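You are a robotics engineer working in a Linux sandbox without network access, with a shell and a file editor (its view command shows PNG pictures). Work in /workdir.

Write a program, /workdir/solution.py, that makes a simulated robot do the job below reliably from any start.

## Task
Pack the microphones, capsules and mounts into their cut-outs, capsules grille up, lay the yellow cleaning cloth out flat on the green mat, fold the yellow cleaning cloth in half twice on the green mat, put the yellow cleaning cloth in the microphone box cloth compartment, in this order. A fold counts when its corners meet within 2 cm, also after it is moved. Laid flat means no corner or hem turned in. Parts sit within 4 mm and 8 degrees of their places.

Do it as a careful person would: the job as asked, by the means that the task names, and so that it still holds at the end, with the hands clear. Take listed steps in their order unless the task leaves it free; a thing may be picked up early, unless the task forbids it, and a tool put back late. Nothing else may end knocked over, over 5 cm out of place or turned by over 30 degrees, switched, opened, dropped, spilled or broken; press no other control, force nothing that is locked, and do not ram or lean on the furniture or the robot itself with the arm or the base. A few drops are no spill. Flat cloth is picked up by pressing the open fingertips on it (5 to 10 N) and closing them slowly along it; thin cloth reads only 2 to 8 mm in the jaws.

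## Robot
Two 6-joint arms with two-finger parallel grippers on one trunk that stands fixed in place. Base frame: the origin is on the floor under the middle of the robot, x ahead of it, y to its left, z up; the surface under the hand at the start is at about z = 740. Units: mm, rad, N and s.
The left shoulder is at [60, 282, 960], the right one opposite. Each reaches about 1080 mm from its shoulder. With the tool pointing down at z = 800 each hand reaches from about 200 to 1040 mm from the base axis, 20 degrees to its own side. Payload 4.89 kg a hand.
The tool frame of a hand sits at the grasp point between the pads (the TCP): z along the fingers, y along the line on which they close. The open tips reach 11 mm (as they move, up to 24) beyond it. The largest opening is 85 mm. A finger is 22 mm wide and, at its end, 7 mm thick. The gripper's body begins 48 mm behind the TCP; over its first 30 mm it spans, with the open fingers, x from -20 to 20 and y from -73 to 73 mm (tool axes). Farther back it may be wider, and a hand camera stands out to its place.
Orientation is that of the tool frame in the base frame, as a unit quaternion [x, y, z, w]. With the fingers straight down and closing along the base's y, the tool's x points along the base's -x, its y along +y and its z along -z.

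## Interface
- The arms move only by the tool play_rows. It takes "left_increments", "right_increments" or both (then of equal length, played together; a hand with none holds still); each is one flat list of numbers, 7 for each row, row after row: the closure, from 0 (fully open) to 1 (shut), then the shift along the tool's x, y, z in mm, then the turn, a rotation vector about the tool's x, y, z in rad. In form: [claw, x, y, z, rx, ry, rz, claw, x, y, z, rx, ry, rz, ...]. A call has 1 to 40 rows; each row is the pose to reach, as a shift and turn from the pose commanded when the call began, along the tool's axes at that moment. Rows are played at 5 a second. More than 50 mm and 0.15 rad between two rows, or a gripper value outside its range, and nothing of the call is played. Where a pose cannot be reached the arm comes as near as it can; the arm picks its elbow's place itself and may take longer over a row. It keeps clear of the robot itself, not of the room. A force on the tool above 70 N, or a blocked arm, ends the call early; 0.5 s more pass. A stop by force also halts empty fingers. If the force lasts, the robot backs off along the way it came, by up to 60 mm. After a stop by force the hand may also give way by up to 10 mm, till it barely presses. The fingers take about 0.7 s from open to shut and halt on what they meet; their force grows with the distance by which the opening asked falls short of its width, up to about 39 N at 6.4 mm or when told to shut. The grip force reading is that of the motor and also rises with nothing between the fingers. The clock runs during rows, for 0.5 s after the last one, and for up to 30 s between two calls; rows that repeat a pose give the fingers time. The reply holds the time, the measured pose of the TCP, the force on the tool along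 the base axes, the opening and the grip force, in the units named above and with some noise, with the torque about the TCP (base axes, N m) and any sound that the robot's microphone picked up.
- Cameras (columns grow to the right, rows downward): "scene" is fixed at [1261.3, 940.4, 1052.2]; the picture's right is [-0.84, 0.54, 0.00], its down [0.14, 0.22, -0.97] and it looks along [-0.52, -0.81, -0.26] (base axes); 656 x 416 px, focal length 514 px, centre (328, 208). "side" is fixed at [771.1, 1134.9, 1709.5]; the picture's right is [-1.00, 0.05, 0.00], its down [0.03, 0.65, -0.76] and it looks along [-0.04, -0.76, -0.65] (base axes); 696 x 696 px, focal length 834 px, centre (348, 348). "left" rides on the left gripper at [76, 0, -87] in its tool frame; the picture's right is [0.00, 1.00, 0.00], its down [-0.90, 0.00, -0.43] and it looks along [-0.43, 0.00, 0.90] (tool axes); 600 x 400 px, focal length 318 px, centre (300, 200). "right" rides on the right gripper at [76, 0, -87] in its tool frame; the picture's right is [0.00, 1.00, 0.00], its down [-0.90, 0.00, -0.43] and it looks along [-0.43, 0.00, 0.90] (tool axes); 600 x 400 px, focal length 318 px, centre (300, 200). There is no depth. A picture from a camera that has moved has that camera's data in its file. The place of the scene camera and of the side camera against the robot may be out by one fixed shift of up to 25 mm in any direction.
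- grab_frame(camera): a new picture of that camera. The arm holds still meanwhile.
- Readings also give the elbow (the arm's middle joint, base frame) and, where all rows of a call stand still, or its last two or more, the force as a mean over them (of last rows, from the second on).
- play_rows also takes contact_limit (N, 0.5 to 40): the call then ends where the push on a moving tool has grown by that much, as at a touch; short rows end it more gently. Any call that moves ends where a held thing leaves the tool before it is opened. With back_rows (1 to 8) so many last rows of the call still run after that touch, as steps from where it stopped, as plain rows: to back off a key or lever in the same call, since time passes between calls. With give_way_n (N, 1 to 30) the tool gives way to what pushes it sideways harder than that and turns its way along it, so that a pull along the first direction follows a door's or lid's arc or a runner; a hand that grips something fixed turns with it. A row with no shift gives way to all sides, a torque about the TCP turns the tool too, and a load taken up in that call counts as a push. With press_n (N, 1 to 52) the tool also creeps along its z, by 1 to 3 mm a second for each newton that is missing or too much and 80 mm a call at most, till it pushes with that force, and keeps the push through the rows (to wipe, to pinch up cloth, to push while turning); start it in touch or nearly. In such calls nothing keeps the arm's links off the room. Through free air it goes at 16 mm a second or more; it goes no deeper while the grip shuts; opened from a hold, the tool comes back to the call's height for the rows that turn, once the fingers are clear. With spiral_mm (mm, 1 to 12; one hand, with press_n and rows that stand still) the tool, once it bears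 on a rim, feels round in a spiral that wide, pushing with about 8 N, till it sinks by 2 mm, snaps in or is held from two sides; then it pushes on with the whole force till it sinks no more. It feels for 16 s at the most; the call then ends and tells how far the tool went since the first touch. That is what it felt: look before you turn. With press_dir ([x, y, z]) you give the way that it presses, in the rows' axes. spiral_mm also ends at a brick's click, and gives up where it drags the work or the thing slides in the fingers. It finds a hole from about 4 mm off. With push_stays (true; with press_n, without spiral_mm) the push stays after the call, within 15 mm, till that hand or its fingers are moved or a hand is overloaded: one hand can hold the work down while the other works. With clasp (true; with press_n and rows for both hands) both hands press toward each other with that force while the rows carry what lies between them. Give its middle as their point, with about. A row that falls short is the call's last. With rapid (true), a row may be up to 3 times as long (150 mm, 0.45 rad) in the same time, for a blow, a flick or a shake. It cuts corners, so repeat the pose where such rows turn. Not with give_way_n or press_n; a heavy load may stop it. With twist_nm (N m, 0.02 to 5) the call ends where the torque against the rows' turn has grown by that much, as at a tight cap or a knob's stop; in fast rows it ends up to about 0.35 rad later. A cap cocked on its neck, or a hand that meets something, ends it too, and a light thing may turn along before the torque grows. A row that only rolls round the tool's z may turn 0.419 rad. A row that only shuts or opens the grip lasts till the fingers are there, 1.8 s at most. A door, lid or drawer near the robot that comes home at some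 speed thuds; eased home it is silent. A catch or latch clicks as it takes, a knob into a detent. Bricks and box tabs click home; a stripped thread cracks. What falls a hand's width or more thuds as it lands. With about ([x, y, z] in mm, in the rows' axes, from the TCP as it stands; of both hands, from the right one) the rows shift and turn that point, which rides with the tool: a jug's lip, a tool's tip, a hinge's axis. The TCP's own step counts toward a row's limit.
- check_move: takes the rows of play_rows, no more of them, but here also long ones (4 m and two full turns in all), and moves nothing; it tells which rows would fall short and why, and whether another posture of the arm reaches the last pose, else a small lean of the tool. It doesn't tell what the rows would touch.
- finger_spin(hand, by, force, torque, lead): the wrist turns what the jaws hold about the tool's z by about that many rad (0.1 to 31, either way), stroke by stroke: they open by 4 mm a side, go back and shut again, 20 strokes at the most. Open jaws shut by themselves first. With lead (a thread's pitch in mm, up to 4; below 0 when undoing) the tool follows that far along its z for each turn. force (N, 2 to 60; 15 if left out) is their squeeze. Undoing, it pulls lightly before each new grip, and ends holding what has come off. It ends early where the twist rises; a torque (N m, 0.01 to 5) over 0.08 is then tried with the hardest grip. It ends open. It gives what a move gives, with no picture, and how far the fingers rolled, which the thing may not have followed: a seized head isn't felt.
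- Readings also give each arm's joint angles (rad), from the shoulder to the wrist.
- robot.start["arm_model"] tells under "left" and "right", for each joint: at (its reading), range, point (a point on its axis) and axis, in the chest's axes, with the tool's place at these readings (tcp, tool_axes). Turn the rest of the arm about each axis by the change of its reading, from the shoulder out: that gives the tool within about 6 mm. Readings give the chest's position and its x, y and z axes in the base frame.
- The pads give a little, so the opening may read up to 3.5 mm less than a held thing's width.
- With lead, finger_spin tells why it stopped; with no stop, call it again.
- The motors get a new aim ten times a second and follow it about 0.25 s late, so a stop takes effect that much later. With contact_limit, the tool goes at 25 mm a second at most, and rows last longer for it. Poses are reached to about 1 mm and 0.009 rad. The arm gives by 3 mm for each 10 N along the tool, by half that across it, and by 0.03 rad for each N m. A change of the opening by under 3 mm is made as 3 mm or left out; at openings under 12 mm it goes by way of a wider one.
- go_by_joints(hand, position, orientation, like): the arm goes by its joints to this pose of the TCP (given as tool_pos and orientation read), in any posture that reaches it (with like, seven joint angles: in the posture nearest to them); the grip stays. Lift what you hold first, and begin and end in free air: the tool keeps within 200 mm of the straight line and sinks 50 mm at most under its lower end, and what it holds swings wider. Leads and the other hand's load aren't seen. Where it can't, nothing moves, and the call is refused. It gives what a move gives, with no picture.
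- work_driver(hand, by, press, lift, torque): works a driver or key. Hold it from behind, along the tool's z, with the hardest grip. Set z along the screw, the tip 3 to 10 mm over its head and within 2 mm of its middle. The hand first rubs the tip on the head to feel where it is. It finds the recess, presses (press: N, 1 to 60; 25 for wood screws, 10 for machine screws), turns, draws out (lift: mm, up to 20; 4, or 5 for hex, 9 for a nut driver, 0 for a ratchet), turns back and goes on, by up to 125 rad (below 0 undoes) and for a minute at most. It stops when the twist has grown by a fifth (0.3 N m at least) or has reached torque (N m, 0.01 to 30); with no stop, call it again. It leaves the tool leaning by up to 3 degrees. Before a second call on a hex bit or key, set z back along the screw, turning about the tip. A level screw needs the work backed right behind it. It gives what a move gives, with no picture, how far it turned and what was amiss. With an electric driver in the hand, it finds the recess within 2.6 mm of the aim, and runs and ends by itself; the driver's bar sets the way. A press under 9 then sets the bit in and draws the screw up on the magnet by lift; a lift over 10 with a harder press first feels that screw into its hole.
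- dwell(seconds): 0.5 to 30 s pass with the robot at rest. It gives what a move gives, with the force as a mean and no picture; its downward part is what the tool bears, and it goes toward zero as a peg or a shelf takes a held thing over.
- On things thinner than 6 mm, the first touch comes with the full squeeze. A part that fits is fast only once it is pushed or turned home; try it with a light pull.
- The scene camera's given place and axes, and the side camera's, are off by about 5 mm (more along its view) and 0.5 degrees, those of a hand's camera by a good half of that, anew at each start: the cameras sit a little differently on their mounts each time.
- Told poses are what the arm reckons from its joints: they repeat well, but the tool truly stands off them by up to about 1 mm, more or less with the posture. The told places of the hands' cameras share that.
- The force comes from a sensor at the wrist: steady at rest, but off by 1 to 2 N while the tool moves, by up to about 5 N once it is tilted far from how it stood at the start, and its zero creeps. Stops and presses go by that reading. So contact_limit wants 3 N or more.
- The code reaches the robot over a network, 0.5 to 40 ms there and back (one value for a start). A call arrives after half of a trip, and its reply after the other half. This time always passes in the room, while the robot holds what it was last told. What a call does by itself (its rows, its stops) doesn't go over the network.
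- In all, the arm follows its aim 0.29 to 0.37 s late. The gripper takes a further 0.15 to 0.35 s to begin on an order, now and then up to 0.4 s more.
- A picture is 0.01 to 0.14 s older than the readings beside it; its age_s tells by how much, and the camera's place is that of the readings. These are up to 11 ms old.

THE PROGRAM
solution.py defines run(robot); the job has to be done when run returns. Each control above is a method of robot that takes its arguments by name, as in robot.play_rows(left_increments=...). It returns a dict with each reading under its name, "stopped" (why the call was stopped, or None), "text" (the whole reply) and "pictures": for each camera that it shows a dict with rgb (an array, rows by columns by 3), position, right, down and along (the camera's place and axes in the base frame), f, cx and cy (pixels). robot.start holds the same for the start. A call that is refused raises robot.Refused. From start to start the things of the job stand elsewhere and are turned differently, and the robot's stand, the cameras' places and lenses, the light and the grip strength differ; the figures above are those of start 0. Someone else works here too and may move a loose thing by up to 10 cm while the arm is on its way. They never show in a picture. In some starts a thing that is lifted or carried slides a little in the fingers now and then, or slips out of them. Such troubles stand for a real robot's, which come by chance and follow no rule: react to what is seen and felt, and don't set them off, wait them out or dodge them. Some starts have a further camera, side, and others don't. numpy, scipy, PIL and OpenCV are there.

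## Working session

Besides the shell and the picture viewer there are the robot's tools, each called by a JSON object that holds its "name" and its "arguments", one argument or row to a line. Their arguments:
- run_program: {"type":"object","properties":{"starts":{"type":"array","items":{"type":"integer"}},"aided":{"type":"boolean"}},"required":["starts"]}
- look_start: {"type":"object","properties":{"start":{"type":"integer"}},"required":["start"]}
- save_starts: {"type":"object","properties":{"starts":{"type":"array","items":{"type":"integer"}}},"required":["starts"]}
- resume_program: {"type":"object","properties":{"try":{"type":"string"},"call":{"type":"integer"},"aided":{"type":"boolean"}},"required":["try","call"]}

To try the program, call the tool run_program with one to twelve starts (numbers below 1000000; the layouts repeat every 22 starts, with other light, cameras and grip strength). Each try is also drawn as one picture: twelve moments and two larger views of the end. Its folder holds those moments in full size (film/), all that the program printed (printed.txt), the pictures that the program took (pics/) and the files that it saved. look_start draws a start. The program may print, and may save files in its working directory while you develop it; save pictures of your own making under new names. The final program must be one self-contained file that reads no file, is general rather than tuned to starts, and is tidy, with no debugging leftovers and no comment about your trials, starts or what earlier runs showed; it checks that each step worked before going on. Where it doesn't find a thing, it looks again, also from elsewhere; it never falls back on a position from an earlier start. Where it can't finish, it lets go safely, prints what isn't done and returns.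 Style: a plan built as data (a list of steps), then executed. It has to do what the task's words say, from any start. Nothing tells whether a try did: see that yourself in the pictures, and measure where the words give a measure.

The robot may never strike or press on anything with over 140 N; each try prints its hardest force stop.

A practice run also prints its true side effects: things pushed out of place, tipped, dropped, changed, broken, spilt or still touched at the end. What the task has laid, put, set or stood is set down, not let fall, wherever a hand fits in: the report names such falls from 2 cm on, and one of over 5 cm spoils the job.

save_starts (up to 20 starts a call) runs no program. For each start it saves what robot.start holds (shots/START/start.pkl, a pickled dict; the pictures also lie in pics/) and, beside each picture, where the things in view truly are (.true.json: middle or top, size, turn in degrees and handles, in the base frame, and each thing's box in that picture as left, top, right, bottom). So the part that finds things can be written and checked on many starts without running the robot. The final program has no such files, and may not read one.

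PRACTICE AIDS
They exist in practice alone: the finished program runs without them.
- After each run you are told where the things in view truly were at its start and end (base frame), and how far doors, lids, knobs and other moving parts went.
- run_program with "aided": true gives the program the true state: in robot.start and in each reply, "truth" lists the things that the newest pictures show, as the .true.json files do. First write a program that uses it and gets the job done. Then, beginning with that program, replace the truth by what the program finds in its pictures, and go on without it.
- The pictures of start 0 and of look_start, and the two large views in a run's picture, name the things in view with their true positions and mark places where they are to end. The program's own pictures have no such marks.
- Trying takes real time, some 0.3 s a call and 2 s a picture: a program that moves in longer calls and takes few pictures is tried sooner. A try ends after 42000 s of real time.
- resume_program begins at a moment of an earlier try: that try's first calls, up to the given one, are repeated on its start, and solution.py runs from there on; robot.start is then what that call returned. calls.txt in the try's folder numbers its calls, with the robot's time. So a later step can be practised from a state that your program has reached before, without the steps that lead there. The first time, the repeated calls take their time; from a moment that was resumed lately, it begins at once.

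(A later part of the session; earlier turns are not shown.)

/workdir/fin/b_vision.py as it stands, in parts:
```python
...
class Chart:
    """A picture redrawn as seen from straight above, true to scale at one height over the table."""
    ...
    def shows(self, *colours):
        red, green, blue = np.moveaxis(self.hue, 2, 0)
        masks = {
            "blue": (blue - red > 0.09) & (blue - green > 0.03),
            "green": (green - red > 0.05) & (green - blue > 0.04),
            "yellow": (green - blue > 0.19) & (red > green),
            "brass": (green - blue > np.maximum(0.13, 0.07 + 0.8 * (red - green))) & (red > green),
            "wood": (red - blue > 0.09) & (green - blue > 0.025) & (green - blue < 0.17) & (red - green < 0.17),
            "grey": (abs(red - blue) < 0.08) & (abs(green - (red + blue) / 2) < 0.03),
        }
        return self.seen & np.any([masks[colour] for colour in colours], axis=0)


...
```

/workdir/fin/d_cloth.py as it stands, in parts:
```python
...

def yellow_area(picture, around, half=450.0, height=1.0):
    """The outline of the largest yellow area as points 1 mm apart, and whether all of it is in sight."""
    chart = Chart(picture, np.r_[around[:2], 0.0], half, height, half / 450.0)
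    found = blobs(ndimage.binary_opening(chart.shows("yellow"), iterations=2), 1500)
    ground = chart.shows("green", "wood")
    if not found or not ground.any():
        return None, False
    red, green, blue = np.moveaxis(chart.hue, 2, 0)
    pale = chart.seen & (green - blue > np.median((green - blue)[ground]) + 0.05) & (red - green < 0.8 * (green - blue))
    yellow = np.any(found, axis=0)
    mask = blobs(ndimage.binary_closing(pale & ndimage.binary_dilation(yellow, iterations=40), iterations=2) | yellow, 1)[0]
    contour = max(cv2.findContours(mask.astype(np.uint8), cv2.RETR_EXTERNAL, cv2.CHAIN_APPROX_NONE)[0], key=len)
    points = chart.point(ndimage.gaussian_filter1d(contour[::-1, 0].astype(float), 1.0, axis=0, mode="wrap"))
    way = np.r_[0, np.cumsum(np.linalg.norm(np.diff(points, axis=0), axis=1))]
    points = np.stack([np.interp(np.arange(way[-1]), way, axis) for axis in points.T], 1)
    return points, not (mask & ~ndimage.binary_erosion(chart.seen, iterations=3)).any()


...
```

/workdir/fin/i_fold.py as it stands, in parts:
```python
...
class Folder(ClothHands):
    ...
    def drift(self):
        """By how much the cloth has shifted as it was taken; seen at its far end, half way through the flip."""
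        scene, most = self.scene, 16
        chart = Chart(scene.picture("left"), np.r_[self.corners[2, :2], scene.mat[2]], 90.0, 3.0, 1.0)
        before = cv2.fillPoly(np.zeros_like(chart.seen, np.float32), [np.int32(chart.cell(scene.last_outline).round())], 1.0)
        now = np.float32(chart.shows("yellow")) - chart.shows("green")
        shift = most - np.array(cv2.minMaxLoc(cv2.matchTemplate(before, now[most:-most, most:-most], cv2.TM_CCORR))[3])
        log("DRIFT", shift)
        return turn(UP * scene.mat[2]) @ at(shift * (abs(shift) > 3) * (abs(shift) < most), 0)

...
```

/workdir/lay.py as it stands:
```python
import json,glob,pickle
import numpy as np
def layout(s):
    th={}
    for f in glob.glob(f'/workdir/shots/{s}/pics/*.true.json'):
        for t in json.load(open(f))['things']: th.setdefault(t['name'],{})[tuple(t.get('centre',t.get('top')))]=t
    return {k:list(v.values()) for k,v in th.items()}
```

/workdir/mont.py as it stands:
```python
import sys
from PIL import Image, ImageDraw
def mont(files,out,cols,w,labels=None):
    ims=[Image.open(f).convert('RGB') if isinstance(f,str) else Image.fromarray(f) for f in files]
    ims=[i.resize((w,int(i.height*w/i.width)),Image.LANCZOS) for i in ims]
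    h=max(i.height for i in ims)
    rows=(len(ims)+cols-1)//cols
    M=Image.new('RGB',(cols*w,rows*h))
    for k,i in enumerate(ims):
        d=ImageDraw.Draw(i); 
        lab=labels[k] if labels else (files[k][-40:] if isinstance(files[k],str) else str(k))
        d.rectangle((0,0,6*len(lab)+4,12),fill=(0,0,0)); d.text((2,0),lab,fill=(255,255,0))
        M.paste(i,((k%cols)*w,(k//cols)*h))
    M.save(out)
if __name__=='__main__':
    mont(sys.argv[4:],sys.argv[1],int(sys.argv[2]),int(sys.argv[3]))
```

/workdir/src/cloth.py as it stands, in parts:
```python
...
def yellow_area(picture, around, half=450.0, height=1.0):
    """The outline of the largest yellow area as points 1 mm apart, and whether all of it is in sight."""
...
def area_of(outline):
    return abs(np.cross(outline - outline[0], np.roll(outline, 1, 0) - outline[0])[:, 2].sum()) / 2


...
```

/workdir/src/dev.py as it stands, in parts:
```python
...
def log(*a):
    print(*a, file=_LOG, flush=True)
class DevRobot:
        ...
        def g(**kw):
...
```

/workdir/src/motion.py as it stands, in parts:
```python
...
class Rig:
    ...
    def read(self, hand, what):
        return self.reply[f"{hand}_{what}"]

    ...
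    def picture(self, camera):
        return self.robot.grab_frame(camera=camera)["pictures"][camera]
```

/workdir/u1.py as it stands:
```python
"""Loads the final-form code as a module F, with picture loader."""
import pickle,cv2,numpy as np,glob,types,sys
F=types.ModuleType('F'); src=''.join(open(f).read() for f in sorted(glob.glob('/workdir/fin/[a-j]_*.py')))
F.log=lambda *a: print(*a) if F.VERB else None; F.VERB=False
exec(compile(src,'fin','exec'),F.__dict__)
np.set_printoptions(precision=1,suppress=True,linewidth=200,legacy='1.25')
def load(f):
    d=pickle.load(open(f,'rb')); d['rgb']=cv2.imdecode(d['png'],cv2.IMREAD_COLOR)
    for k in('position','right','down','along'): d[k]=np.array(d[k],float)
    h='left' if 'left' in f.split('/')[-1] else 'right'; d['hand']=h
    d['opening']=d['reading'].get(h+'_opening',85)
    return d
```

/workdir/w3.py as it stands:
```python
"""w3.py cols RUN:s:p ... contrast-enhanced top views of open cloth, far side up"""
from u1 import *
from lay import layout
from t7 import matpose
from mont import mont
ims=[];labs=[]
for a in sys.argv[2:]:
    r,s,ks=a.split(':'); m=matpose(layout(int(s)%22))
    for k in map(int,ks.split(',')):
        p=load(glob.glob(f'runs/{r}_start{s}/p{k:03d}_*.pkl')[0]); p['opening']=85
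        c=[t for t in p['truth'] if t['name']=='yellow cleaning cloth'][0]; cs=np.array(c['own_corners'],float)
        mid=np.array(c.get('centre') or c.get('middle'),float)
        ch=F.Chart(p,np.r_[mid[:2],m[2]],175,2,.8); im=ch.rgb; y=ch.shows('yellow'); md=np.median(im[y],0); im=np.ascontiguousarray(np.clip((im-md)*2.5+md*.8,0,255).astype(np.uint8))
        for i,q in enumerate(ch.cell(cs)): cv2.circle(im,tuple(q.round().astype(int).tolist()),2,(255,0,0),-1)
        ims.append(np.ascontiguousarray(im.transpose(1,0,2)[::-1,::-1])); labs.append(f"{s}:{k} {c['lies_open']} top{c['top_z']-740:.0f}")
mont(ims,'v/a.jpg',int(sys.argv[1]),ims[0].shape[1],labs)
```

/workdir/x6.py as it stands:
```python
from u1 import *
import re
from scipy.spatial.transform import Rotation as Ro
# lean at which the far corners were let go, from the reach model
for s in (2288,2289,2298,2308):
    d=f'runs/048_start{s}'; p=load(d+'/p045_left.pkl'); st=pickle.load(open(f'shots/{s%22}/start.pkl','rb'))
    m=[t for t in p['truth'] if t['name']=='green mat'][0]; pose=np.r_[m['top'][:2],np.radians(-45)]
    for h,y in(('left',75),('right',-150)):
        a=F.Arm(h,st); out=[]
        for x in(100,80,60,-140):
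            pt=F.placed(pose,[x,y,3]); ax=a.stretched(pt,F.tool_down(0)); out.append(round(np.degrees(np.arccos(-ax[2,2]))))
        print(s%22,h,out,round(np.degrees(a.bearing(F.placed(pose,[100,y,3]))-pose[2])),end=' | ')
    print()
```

```bash
cd /workdir && sed -i 's/p045_left/p055_left/' x6.py && python3 x6.py; grep -B12 -m6 "^WIDTH" runs/048_start2308/log.txt | tail -12 | cut -c1-200; echo; grep -A6 -m6 "^WIDTH" runs/048_start2302/log.txt | tail -7 | cut -c1-200;  python3 w3.py 5 048:2302:45,46,47,48,49,50,51,52,53 048:2305:48,49,50,51,52,53
```

```text
0 left [2, 0, 0, 0] 35 | 0 right [0, 0, 0, 0] 80 | 
1 left [0, 0, 0, 0] 39 | 1 right [9, 9, 9, 10] 83 | 
10 left [9, 5, 2, 0] 38 | 10 right [11, 10, 9, 9] 80 | 
20 left [5, 2, 0, 0] 31 | 20 right [0, 0, 0, 0] 76 | 
  #250 t=536.5 n=20 l [770.6, 217.4, 1187.0] F[-0.2, -0.2, 0.2] o85.3 g0.0 r [403.8, -379.6, 1064.3] F[0.1, 0.3, 0.1] o85.3 g0.0
  #251 pic p054 left [[1027, 197, 741], [821, 400, 741], [617, 191, 741], [827, -3, 741]] 0.97 752.0
STAGE {'name': 'look', 'pic': 54, 't': 536.5, 'true': [[136.0, 120.0, 1.0], [-153.0, 117.0, 1.0], [-149.0, -175.0, 1.0], [137.0, -163.0, 1.0]], 'open': 0.97, 'top': 12.0, 'spread': 410.0, 'spread3': 4
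SPREAD 1 87 [([143.0, -163.0], 0.01, 45), ([-154.0, -176.0], 0.05, -45)]
  #252 t=542.0 n=19 l [819.4, 19.0, 767.0] F[0.0, -0.1, 0.3] o32.0 g0.1 r [639.5, 183.6, 767.7] F[-0.6, 0.1, -0.5] o32.3 g0.0
  #253 t=545.5 n=11 l [811.6, 26.6, 764.9] F[0.7, -0.6, 7.1] o8.2 g0.1 r [649.9, 178.3, 767.6] F[-1.9, 0.5, 7.4] o7.1 g0.1
  #254 t=551.2 n=1 l [811.1, 27.0, 764.7] F[-1.2, 1.2, 7.3] o1.4 g17.5 r [650.8, 177.5, 767.3] F[0.1, -1.0, 7.1] o1.7 g22.9
  #255 t=552.5 n=3 l [811.0, 27.1, 775.0] F[0.1, 0.3, 0.0] o1.4 g17.6 r [649.9, 177.4, 776.3] F[-0.5, 0.3, -0.9] o1.7 g22.7
PINCH 0 1 {'left': (1.4, 17.6, 0), 'right': (1.7, 22.7, 24)}
  #256 t=556.6 n=17 l [810.5, 316.0, 1109.8] F[-0.3, 0.4, 0.2] o0.7 g16.6 r [680.2, 175.3, 1109.4] F[-0.1, -0.2, -0.1] o1.7 g23.6
  #257 t=560.3 n=15 l [852.9, 358.3, 1109.3] F[-0.3, 0.3, 0.2] o0.7 g16.3
WIDTH 248 [0.7, 1.7]

WIDTH 227 [2.1, 1.6]
  #219 t=492.3 n=28 l [961.2, 283.4, 792.0] F[-0.1, 0.2, -0.6] o2.1 g23.4 r [808.8, 115.0, 793.7] F[-0.4, 1.3, 0.5] o1.6 g15.2
  #220 t=493.7 n=3 l [966.6, 247.8, 767.5] F[0.1, 0.4, 0.1] o2.1 g23.0 r [842.5, 106.4, 770.4] F[-0.6, 1.1, 0.2] o1.6 g15.5
  #221 t=495.1 n=4 l [981.2, 262.8, 768.1] F[-0.8, -0.2, -0.7] o2.1 g23.5 r [829.1, 94.0, 770.0] F[0.1, 1.0, 0.7] o1.6 g15.7
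  #222 t=498.2 n=15 l [996.3, 277.7, 764.0] F[-1.8, -2.3, 4.0] o48.8 g1.3 r [810.4, 79.9, 762.4] F[1.2, 2.6, 2.4] o49.7 g0.0
  #223 t=499.6 n=4 l [997.3, 278.5, 831.8] F[-0.1, 0.1, -0.5] o55.7 g0.0 r [810.4, 79.8, 831.6] F[-0.3, 1.2, 0.1] o56.4 g0.1
  #224 t=504.4 n=20 l [782.8, 284.0, 1185.8] F[0.3, 0.3, -0.9] o84.9 g0.0 r [401.0, -378.4, 1064.4] F[-0.6, 1.0, 0.4] o83.5 g0.1
```

View /workdir/v/a.jpg

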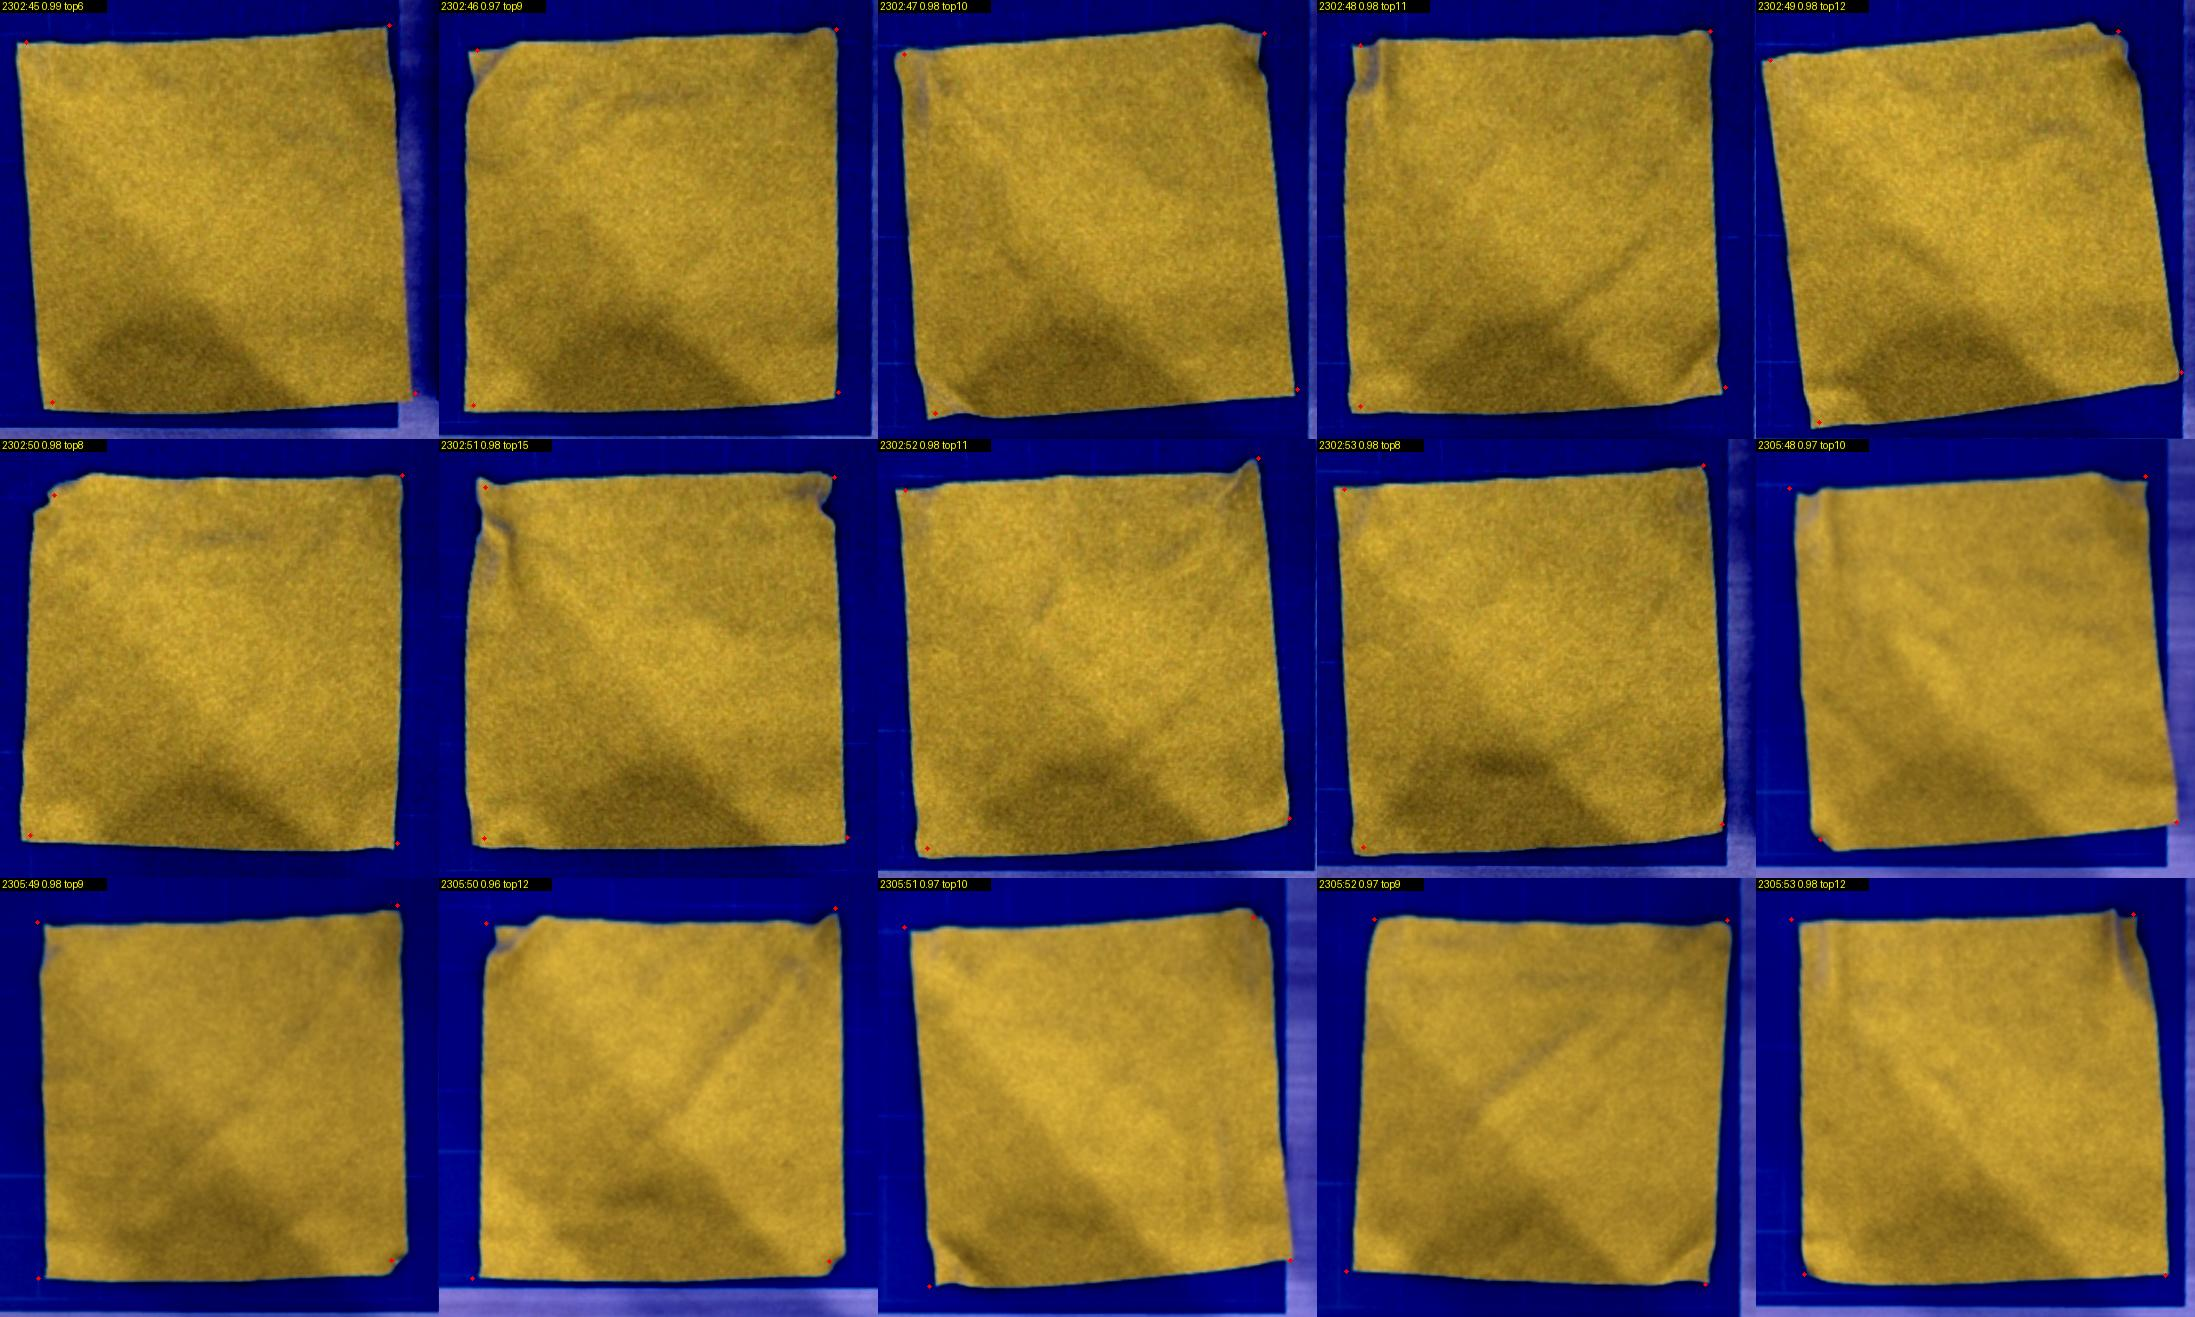

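```bash
cd /workdir && for s in 2308 2302 2305 2300 2288 2298 2294 2289; do echo -n "$s: "; awk '/STEP lay/,0' runs/048_start$s/log.txt | grep -E "^(SPREAD|PINCH 0)" | tr '\n' ' ' | sed -E "s/SPREAD/\n/g" | grep -E "^ 1 [789][0-9] " | sed -E "s/.*'left': \([^,]*, [^,]*, ([0-9]+)\), 'right': \([^,]*, [^,]*, ([0-9]+)\).*/\1\/\2/" | tr '\n' ' ' | cut -c1-200; echo; done; grep -h "^calib" runs/048_start*/log.txt | cut -c1-120
```

```text
2308: 0/17 0/24 0/24 0/24 0/24 0/17 0/24 0/24 0/24 0/24 0/24 8/8 0/24 0/24 0/24 0/24 

2302: 0/17 0/24 0/17 8/17 0/17 0/24 8/17 

2305: 8/17 0/17 0/24 0/17 0/24 0/17 0/24 0/0 

2300: 8/24 9/8 8/17 0/17 17/24 0/24 0/24 0/8 

2288: 0/17 0/24 0/0 

2298: 0/24 8/24 9/17 8/17 0/8 

2294: 0/0 8/17 0/17 0/17 0/0 0/24 0/17 24/8 

2289: 8/24 0/8 

calib left [550.4  82.3] 310.66 0.98 [-2.5  0.   0.2] [0.05, 0.06, 0.0]
calib left [724.9  58.3] 236.42 0.94 [-2.8 -1.   1.5] [0.02, 0.01, -0.12]
calib left [753.7  46.8] 233.2 0.93 [ 2.4  2.2 -3.3] [-0.08, -0.02, 0.11]
calib left [677.5  75.6] 216.86 0.98 [ 1.1 -0.4 -0.1] [-0.02, -0.1, 0.04]
calib left [678.4 146.8] 35.42 0.96 [ 0.3 -4.9  1.8] [0.12, -0.0, -0.02]
calib left [682.3 122.9] 166.19 0.95 [-0.4 -1.9 -3.9] [-0.21, 0.37, 0.08]
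calib left [796.4  65.7] 7.07 0.97 [0.3 1.9 4.5] [-0.02, 0.19, -0.03]
calib right [796.2  66.8] 7.19 0.97 [1.  0.2 0.1] [-0.05, 0.16, 0.07]
calib left [674.8 138.6] 279.79 0.98 [ 0.9 -0.7 -2.1] [-0.29, -0.1, 0.12]
calib left [688.3  93.2] 164.28 0.95 [-3.5  1.1 10.9] [0.06, -0.19, 0.09]
calib left [645.  187.3] 310.24 0.98 [ 1.6 -1.3 -6.3] [-0.31, 0.09, -0.04]
calib left [715.7 102. ] 111.67 0.96 [-2.1 -2.2 -2.5] [0.06, 0.08, -0.24]
calib left [693.7 -88.5] 36.46 0.97 [ 1.3  1.1 -2.1] [-0.17, 0.02, -0.25]
calib right [693.  -88.2] 36.46 0.98 [-0.8 -1.5  0.6] [0.1, -0.15, 0.24]
```

```bash
cd /workdir && cp -r fin old/fin_ctx16 && python3 - <<'E'
def sub(f,a,b):
    s=open(f).read(); assert s.count(a)==1,(f,a,s.count(a)); open(f,'w').write(s.replace(a,b))
sub('fin/b_vision.py','''        red, green, blue = np.moveaxis(self.hue, 2, 0)
        masks = {''','''        red, green, blue = np.moveaxis(self.hue, 2, 0)
        bleached = self.rgb[..., :2].min(2) > 244
        masks = {''')
sub('fin/b_vision.py','''"yellow": (green - blue > 0.19) & (red > green),''','''"yellow": np.where(bleached, green - blue > 0.125, (green - blue > 0.19) & (red > green)),''')
E
cat > x7.py <<'E'
from u1 import *
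from multiprocessing import Pool
def one(d):
    L=open(d+'/log.txt').read().split('\n'); out=[]
    for s in [eval(l[6:],{'np':np}) for l in L if l.startswith('STAGE')][::int(sys.argv[1])]:
        if s['name']=='stowed': lev=14
        else: lev={'look':1,'fold1':3,'fold2':5}[s['name']]
        p=load(glob.glob(f"{d}/p{s['pic']:03d}_*.pkl")[0]); p['opening']=85
        c=[t for t in p['truth'] if t['name']=='yellow cleaning cloth'][0]; mid=np.array(c.get('middle') or c['centre'],float)
        ch=F.Chart(p,np.r_[mid[:2],0],450,0,5.); g=ch.shows('green'); r0=np.median(ch.rgb[g][:,0]) if g.any() else 85
        o0,w0=F.yellow_area(p,mid,height=lev); row=[]
        if o0 is None: out.append(f"{d[-4:]} {s['pic']} none"); continue
        for R in (115,140,165,190):
            q=dict(p,rgb=np.clip(p['rgb']*(R/r0),0,255).astype(np.uint8)); o,w=F.yellow_area(q,mid,height=lev)
            if o is None: row.append('   NONE   '); continue
            dd=np.linalg.norm(o[:,None,:2]-o0[None,::2,:2],axis=2); row.append(f"{F.area_of(o)/F.area_of(o0):.3f}/{max(dd.min(0).max(),dd.min(1).max()):3.0f}{'' if w else '!'}")
        out.append(f"{d[-4:]} {s['pic']} {s['name']:6s} {s.get('area',0):.2f} "+'  '.join(row))
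    return '\n'.join(out)
if __name__=='__main__':
    with Pool(2) as P:
        for r in P.imap(one,[d for d in sorted(glob.glob('runs/048_*')) if d[-4:] in sys.argv[2:]]): print(r)
    for k in range(42,51):
        p=load(f'runs/048_start2291/p{k:03d}_left.pkl'); o,w=F.yellow_area(p,np.array([1059,530.,740])); print(k,None if o is None else round(F.area_of(o)/292**2,3),w,end=' | ')
E
OMP_NUM_THREADS=1 python3 x7.py 1 2289 2292 2307 2295
```

```text
2289 43 look   0.32 0.994/ 17  0.962/ 24  0.788/ 50  0.346/102
2289 44 look   0.77 1.001/  1  1.006/  4  0.827/ 75  0.191/202
2289 45 look   0.71 0.999/  3  0.994/  6  0.770/ 68  0.132/211
2289 46 look   0.41 0.987/  4  0.959/ 16  0.864/ 28  0.138/142
2289 47 look   0.48 0.991/  5  0.966/ 21  0.538/ 89  0.047/167
2289 48 look   0.88 1.000/  2  0.999/  5  0.733/135  0.201/167
2289 49 look   1.00 1.001/  3  1.004/ 12  0.842/ 98  0.168/243
2289 50 look   0.89 0.997/  3  0.989/  8  0.516/122  0.218/191
2289 51 look   0.92 0.999/  2  1.002/  6  0.718/102  0.234/219
2289 52 look   1.01 1.001/  2  1.006/  3  0.874/ 58  0.173/221
2289 53 fold1  0.52 1.000/  1  1.000/  1  0.525/120  0.152/212
2289 54 fold1  0.51 0.999/  2  0.993/ 15  0.375/149  0.135/205
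2289 60 fold2  0.26 1.000/  1  1.001/  2  0.857/ 40  0.266/ 95
2289 61 fold2  0.26 1.000/  1  1.001/  1  0.674/ 61  0.325/ 88
2289 62 fold2  0.24 0.992/  6  0.972/ 16  0.682/ 55  0.307/ 85
2289 66 stowed 0.00 0.995/  2  0.978/  2  0.946/  4  0.278/102
2292 43 look   0.31 1.002/  1  1.016/  3  0.997/  4  0.910/ 52
2292 44 look   0.73 1.000/  2  0.997/  4  0.982/ 17  0.913/ 45
2292 45 look   1.00 1.000/  1  0.998/  3  0.989/  6  0.933/ 48
2292 46 look   1.02 1.000/  1  0.998/  4  0.985/  6  0.917/ 52
2292 47 fold1  0.51 1.000/  1  1.000/  1  1.001/  1  1.006/  1
2292 48 fold1  0.51 1.001/  8  1.002/  8  0.997/ 10  0.979/ 20
2292 49 fold1  0.50 1.001/  1  1.001/  6  0.995/ 12  0.979/ 21
2292 55 fold2  0.26 1.002/  1  1.002/  1  0.997/  1  1.005/  4
2292 56 fold2  0.26 1.002/  2  0.999/  1  0.994/  2  1.004/  4
2292 57 fold2  0.25 1.002/  2  1.001/  2  0.996/  3  0.994/  6
2292 61 stowed 0.00 1.000/  1  1.001/  1  0.991/  2  0.977/  2
2295 43 look   0.29 1.005/  2  1.017/  4  0.985/  5  0.913/ 12
2295 44 look   0.57 1.000/  1  0.997/  3  0.996/  5  0.983/ 15
2295 45 look   0.81 1.000/  1  0.999/  2  0.998/ 13  0.971/ 58
2295 46 look   0.98 1.000/  1  1.001/  2  0.999/  4  0.983/  7
2295 47 look   1.02 1.000/  1  0.998/  2  1.001/  5  0.988/  6
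2295 48 fold1  0.51 1.000/  1  1.001/  3  1.001/  4  1.000/ 13
2295 49 look   0.52 1.000/  1  1.002/  2  1.006/  4  0.994/  5
2295 50 look   1.02 1.000/  1  0.998/  3  1.003/  4  0.985/  6
2295 51 fold1  0.52 1.000/  1  1.001/  1  1.002/  1  1.006/  4
2295 52 fold1  0.51 1.001/  2  1.003/ 13  1.001/  5  0.997/ 13
2295 58 fold2  0.26 1.001/  1  1.000/  1  1.002/  1  1.004/  3
2295 59 fold2  0.26 1.000/  1  1.000/  2  0.998/  3  0.992/  4
2295 60 fold2  0.24 1.002/  2  1.000/  1  0.992/  4  0.973/  9
2295 64 stowed 0.00 1.001/  1  0.999/  1  0.988/  2  0.972/  2
2307 46 look   0.27 1.001/  1  1.009/  3  0.900/ 55  0.819/ 59
2307 47 look   0.48 1.000/  1  0.991/  6  0.973/ 16  0.827/ 55
2307 48 look   0.75 1.000/  1  0.997/  3  0.997/  5  0.930/ 41
2307 49 look   0.97 1.000/  1  0.998/  4  0.993/  6  0.953/  8
2307 50 look   1.00 1.000/  1  0.998/  4  0.993/  6  0.932/ 18
2307 51 look   1.03 1.000/  1  0.998/  4  0.988/  6  0.942/ 10
2307 52 fold1  0.52 1.001/  1  1.001/  1  1.002/  1  1.003/  6
2307 53 fold1  0.51 1.001/  2  1.000/  5  0.995/ 14  0.994/ 15
2307 59 fold2  0.26 1.001/  1  1.000/  1  1.000/  2  1.006/  3
2307 60 fold2  0.27 1.001/  1  1.001/  1  1.001/  2  1.001/  4
2307 61 fold2  0.26 1.000/  1  1.001/  1  1.000/  3  1.008/  2
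2307 65 stowed 0.00 1.001/  1  0.993/  2  0.979/  2  0.993/  2
42 0.247 True | 43 0.255 True | 44 0.031 False | 45 0.142 True | 46 None False | 47 0.273 True | 48 0.159 True | 49 0.057 False | 50 0.028 False | 
```

```bash
cd /workdir && cp old/fin_ctx16/b_vision.py fin/ && python3 - <<'E'
def sub(f,a,b):
    s=open(f).read(); assert s.count(a)==1,(f,a,s.count(a)); open(f,'w').write(s.replace(a,b))
sub('fin/d_cloth.py','''def yellow_area(picture,''','''def cloth_chart(*view):
    """A chart in which overexposed cloth has its hue again; it is known by having less blue than the mat."""
    chart = Chart(*view)
    mat = chart.shows("green")
    blue = np.median(chart.rgb[mat, 2]) if mat.sum() > 500 else 190.0
    chart.hue[(chart.rgb[..., :2].min(2) > 240) & (chart.rgb[..., 2] < 0.88 * blue)] = (0.48, 0.39, 0.13)
    return chart


def yellow_area(picture,''')
sub('fin/d_cloth.py','chart = Chart(picture, np.r_[around[:2], 0.0], half, height','chart = cloth_chart(picture, np.r_[around[:2], 0.0], half, height')
sub('fin/i_fold.py','chart = Chart(scene.picture("left")','chart = cloth_chart(scene.picture("left")')
E
OMP_NUM_THREADS=1 python3 x7.py 2 2289 2292 2307 2295
```

```text
2289 43 look   0.32 0.992/ 18  0.973/ 24  0.936/ 41  0.372/102
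2289 45 look   0.71 0.998/  3  0.997/  5  0.967/ 13  0.526/176
2289 47 look   0.48 0.992/  5  0.970/ 21  0.917/ 29  0.251/ 84
2289 49 look   1.00 1.001/  3  1.006/ 12  0.988/ 13  0.700/146
2289 51 look   0.92 0.999/  2  1.003/  5  0.977/  8  0.726/111
2289 53 fold1  0.52 1.000/  1  1.001/  1  0.999/  4  0.353/176
2289 60 fold2  0.26 1.000/  1  1.001/  2  0.999/  3  0.885/ 27
2289 62 fold2  0.24 0.992/  6  0.975/ 16  0.944/ 18  0.452/ 75
2292 43 look   0.31 1.002/  1  0.998/  2  0.967/  7  0.981/ 35
2292 45 look   1.00 1.000/  1  0.998/  5  0.986/  8  0.992/  8
2292 47 fold1  0.51 1.000/  1  1.000/  1  1.001/  1  1.032/ 32
2292 49 fold1  0.50 1.001/  1  1.001/  6  0.992/ 13  0.999/ 13
2292 56 fold2  0.26 1.002/  2  0.997/  1  0.993/  2  1.012/  3
2292 61 stowed 0.00 1.000/  1  0.999/  1  0.986/  2  0.989/  2
2295 43 look   0.29 1.004/  1  0.994/  3  0.955/ 10  0.959/ 19
2295 45 look   0.81 1.000/  1  0.996/  6  0.996/ 13  1.005/ 13
2295 47 look   1.02 1.000/  1  0.998/  2  1.001/  5  1.006/  5
2295 49 look   0.52 1.000/  1  1.000/  2  1.002/  4  1.008/  4
2295 51 fold1  0.52 1.000/  1  1.001/  1  1.002/  2  1.009/  2
2295 58 fold2  0.26 1.001/  1  1.000/  1  1.002/  1  1.005/  1
2295 60 fold2  0.24 1.002/  2  0.998/  2  0.988/  5  0.989/  7
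2307 46 look   0.27 1.001/  1  0.996/  4  0.976/  6  0.892/ 54
2307 48 look   0.75 1.000/  1  0.997/  3  1.001/  4  1.012/  5
2307 50 look   1.00 1.000/  1  0.997/  5  0.998/  6  1.004/  6
2307 52 fold1  0.52 1.001/  1  1.001/  1  1.002/  1  1.015/  2
2307 59 fold2  0.26 1.001/  1  1.000/  1  1.000/  2  1.010/  2
2307 61 fold2  0.26 1.000/  1  1.001/  1  1.001/  3  1.012/  4
42 0.276 True | 43 0.279 True | 44 0.036 False | 45 0.159 True | 46 0.065 False | 47 0.283 True | 48 0.168 True | 49 0.065 False | 50 0.029 False | 
```

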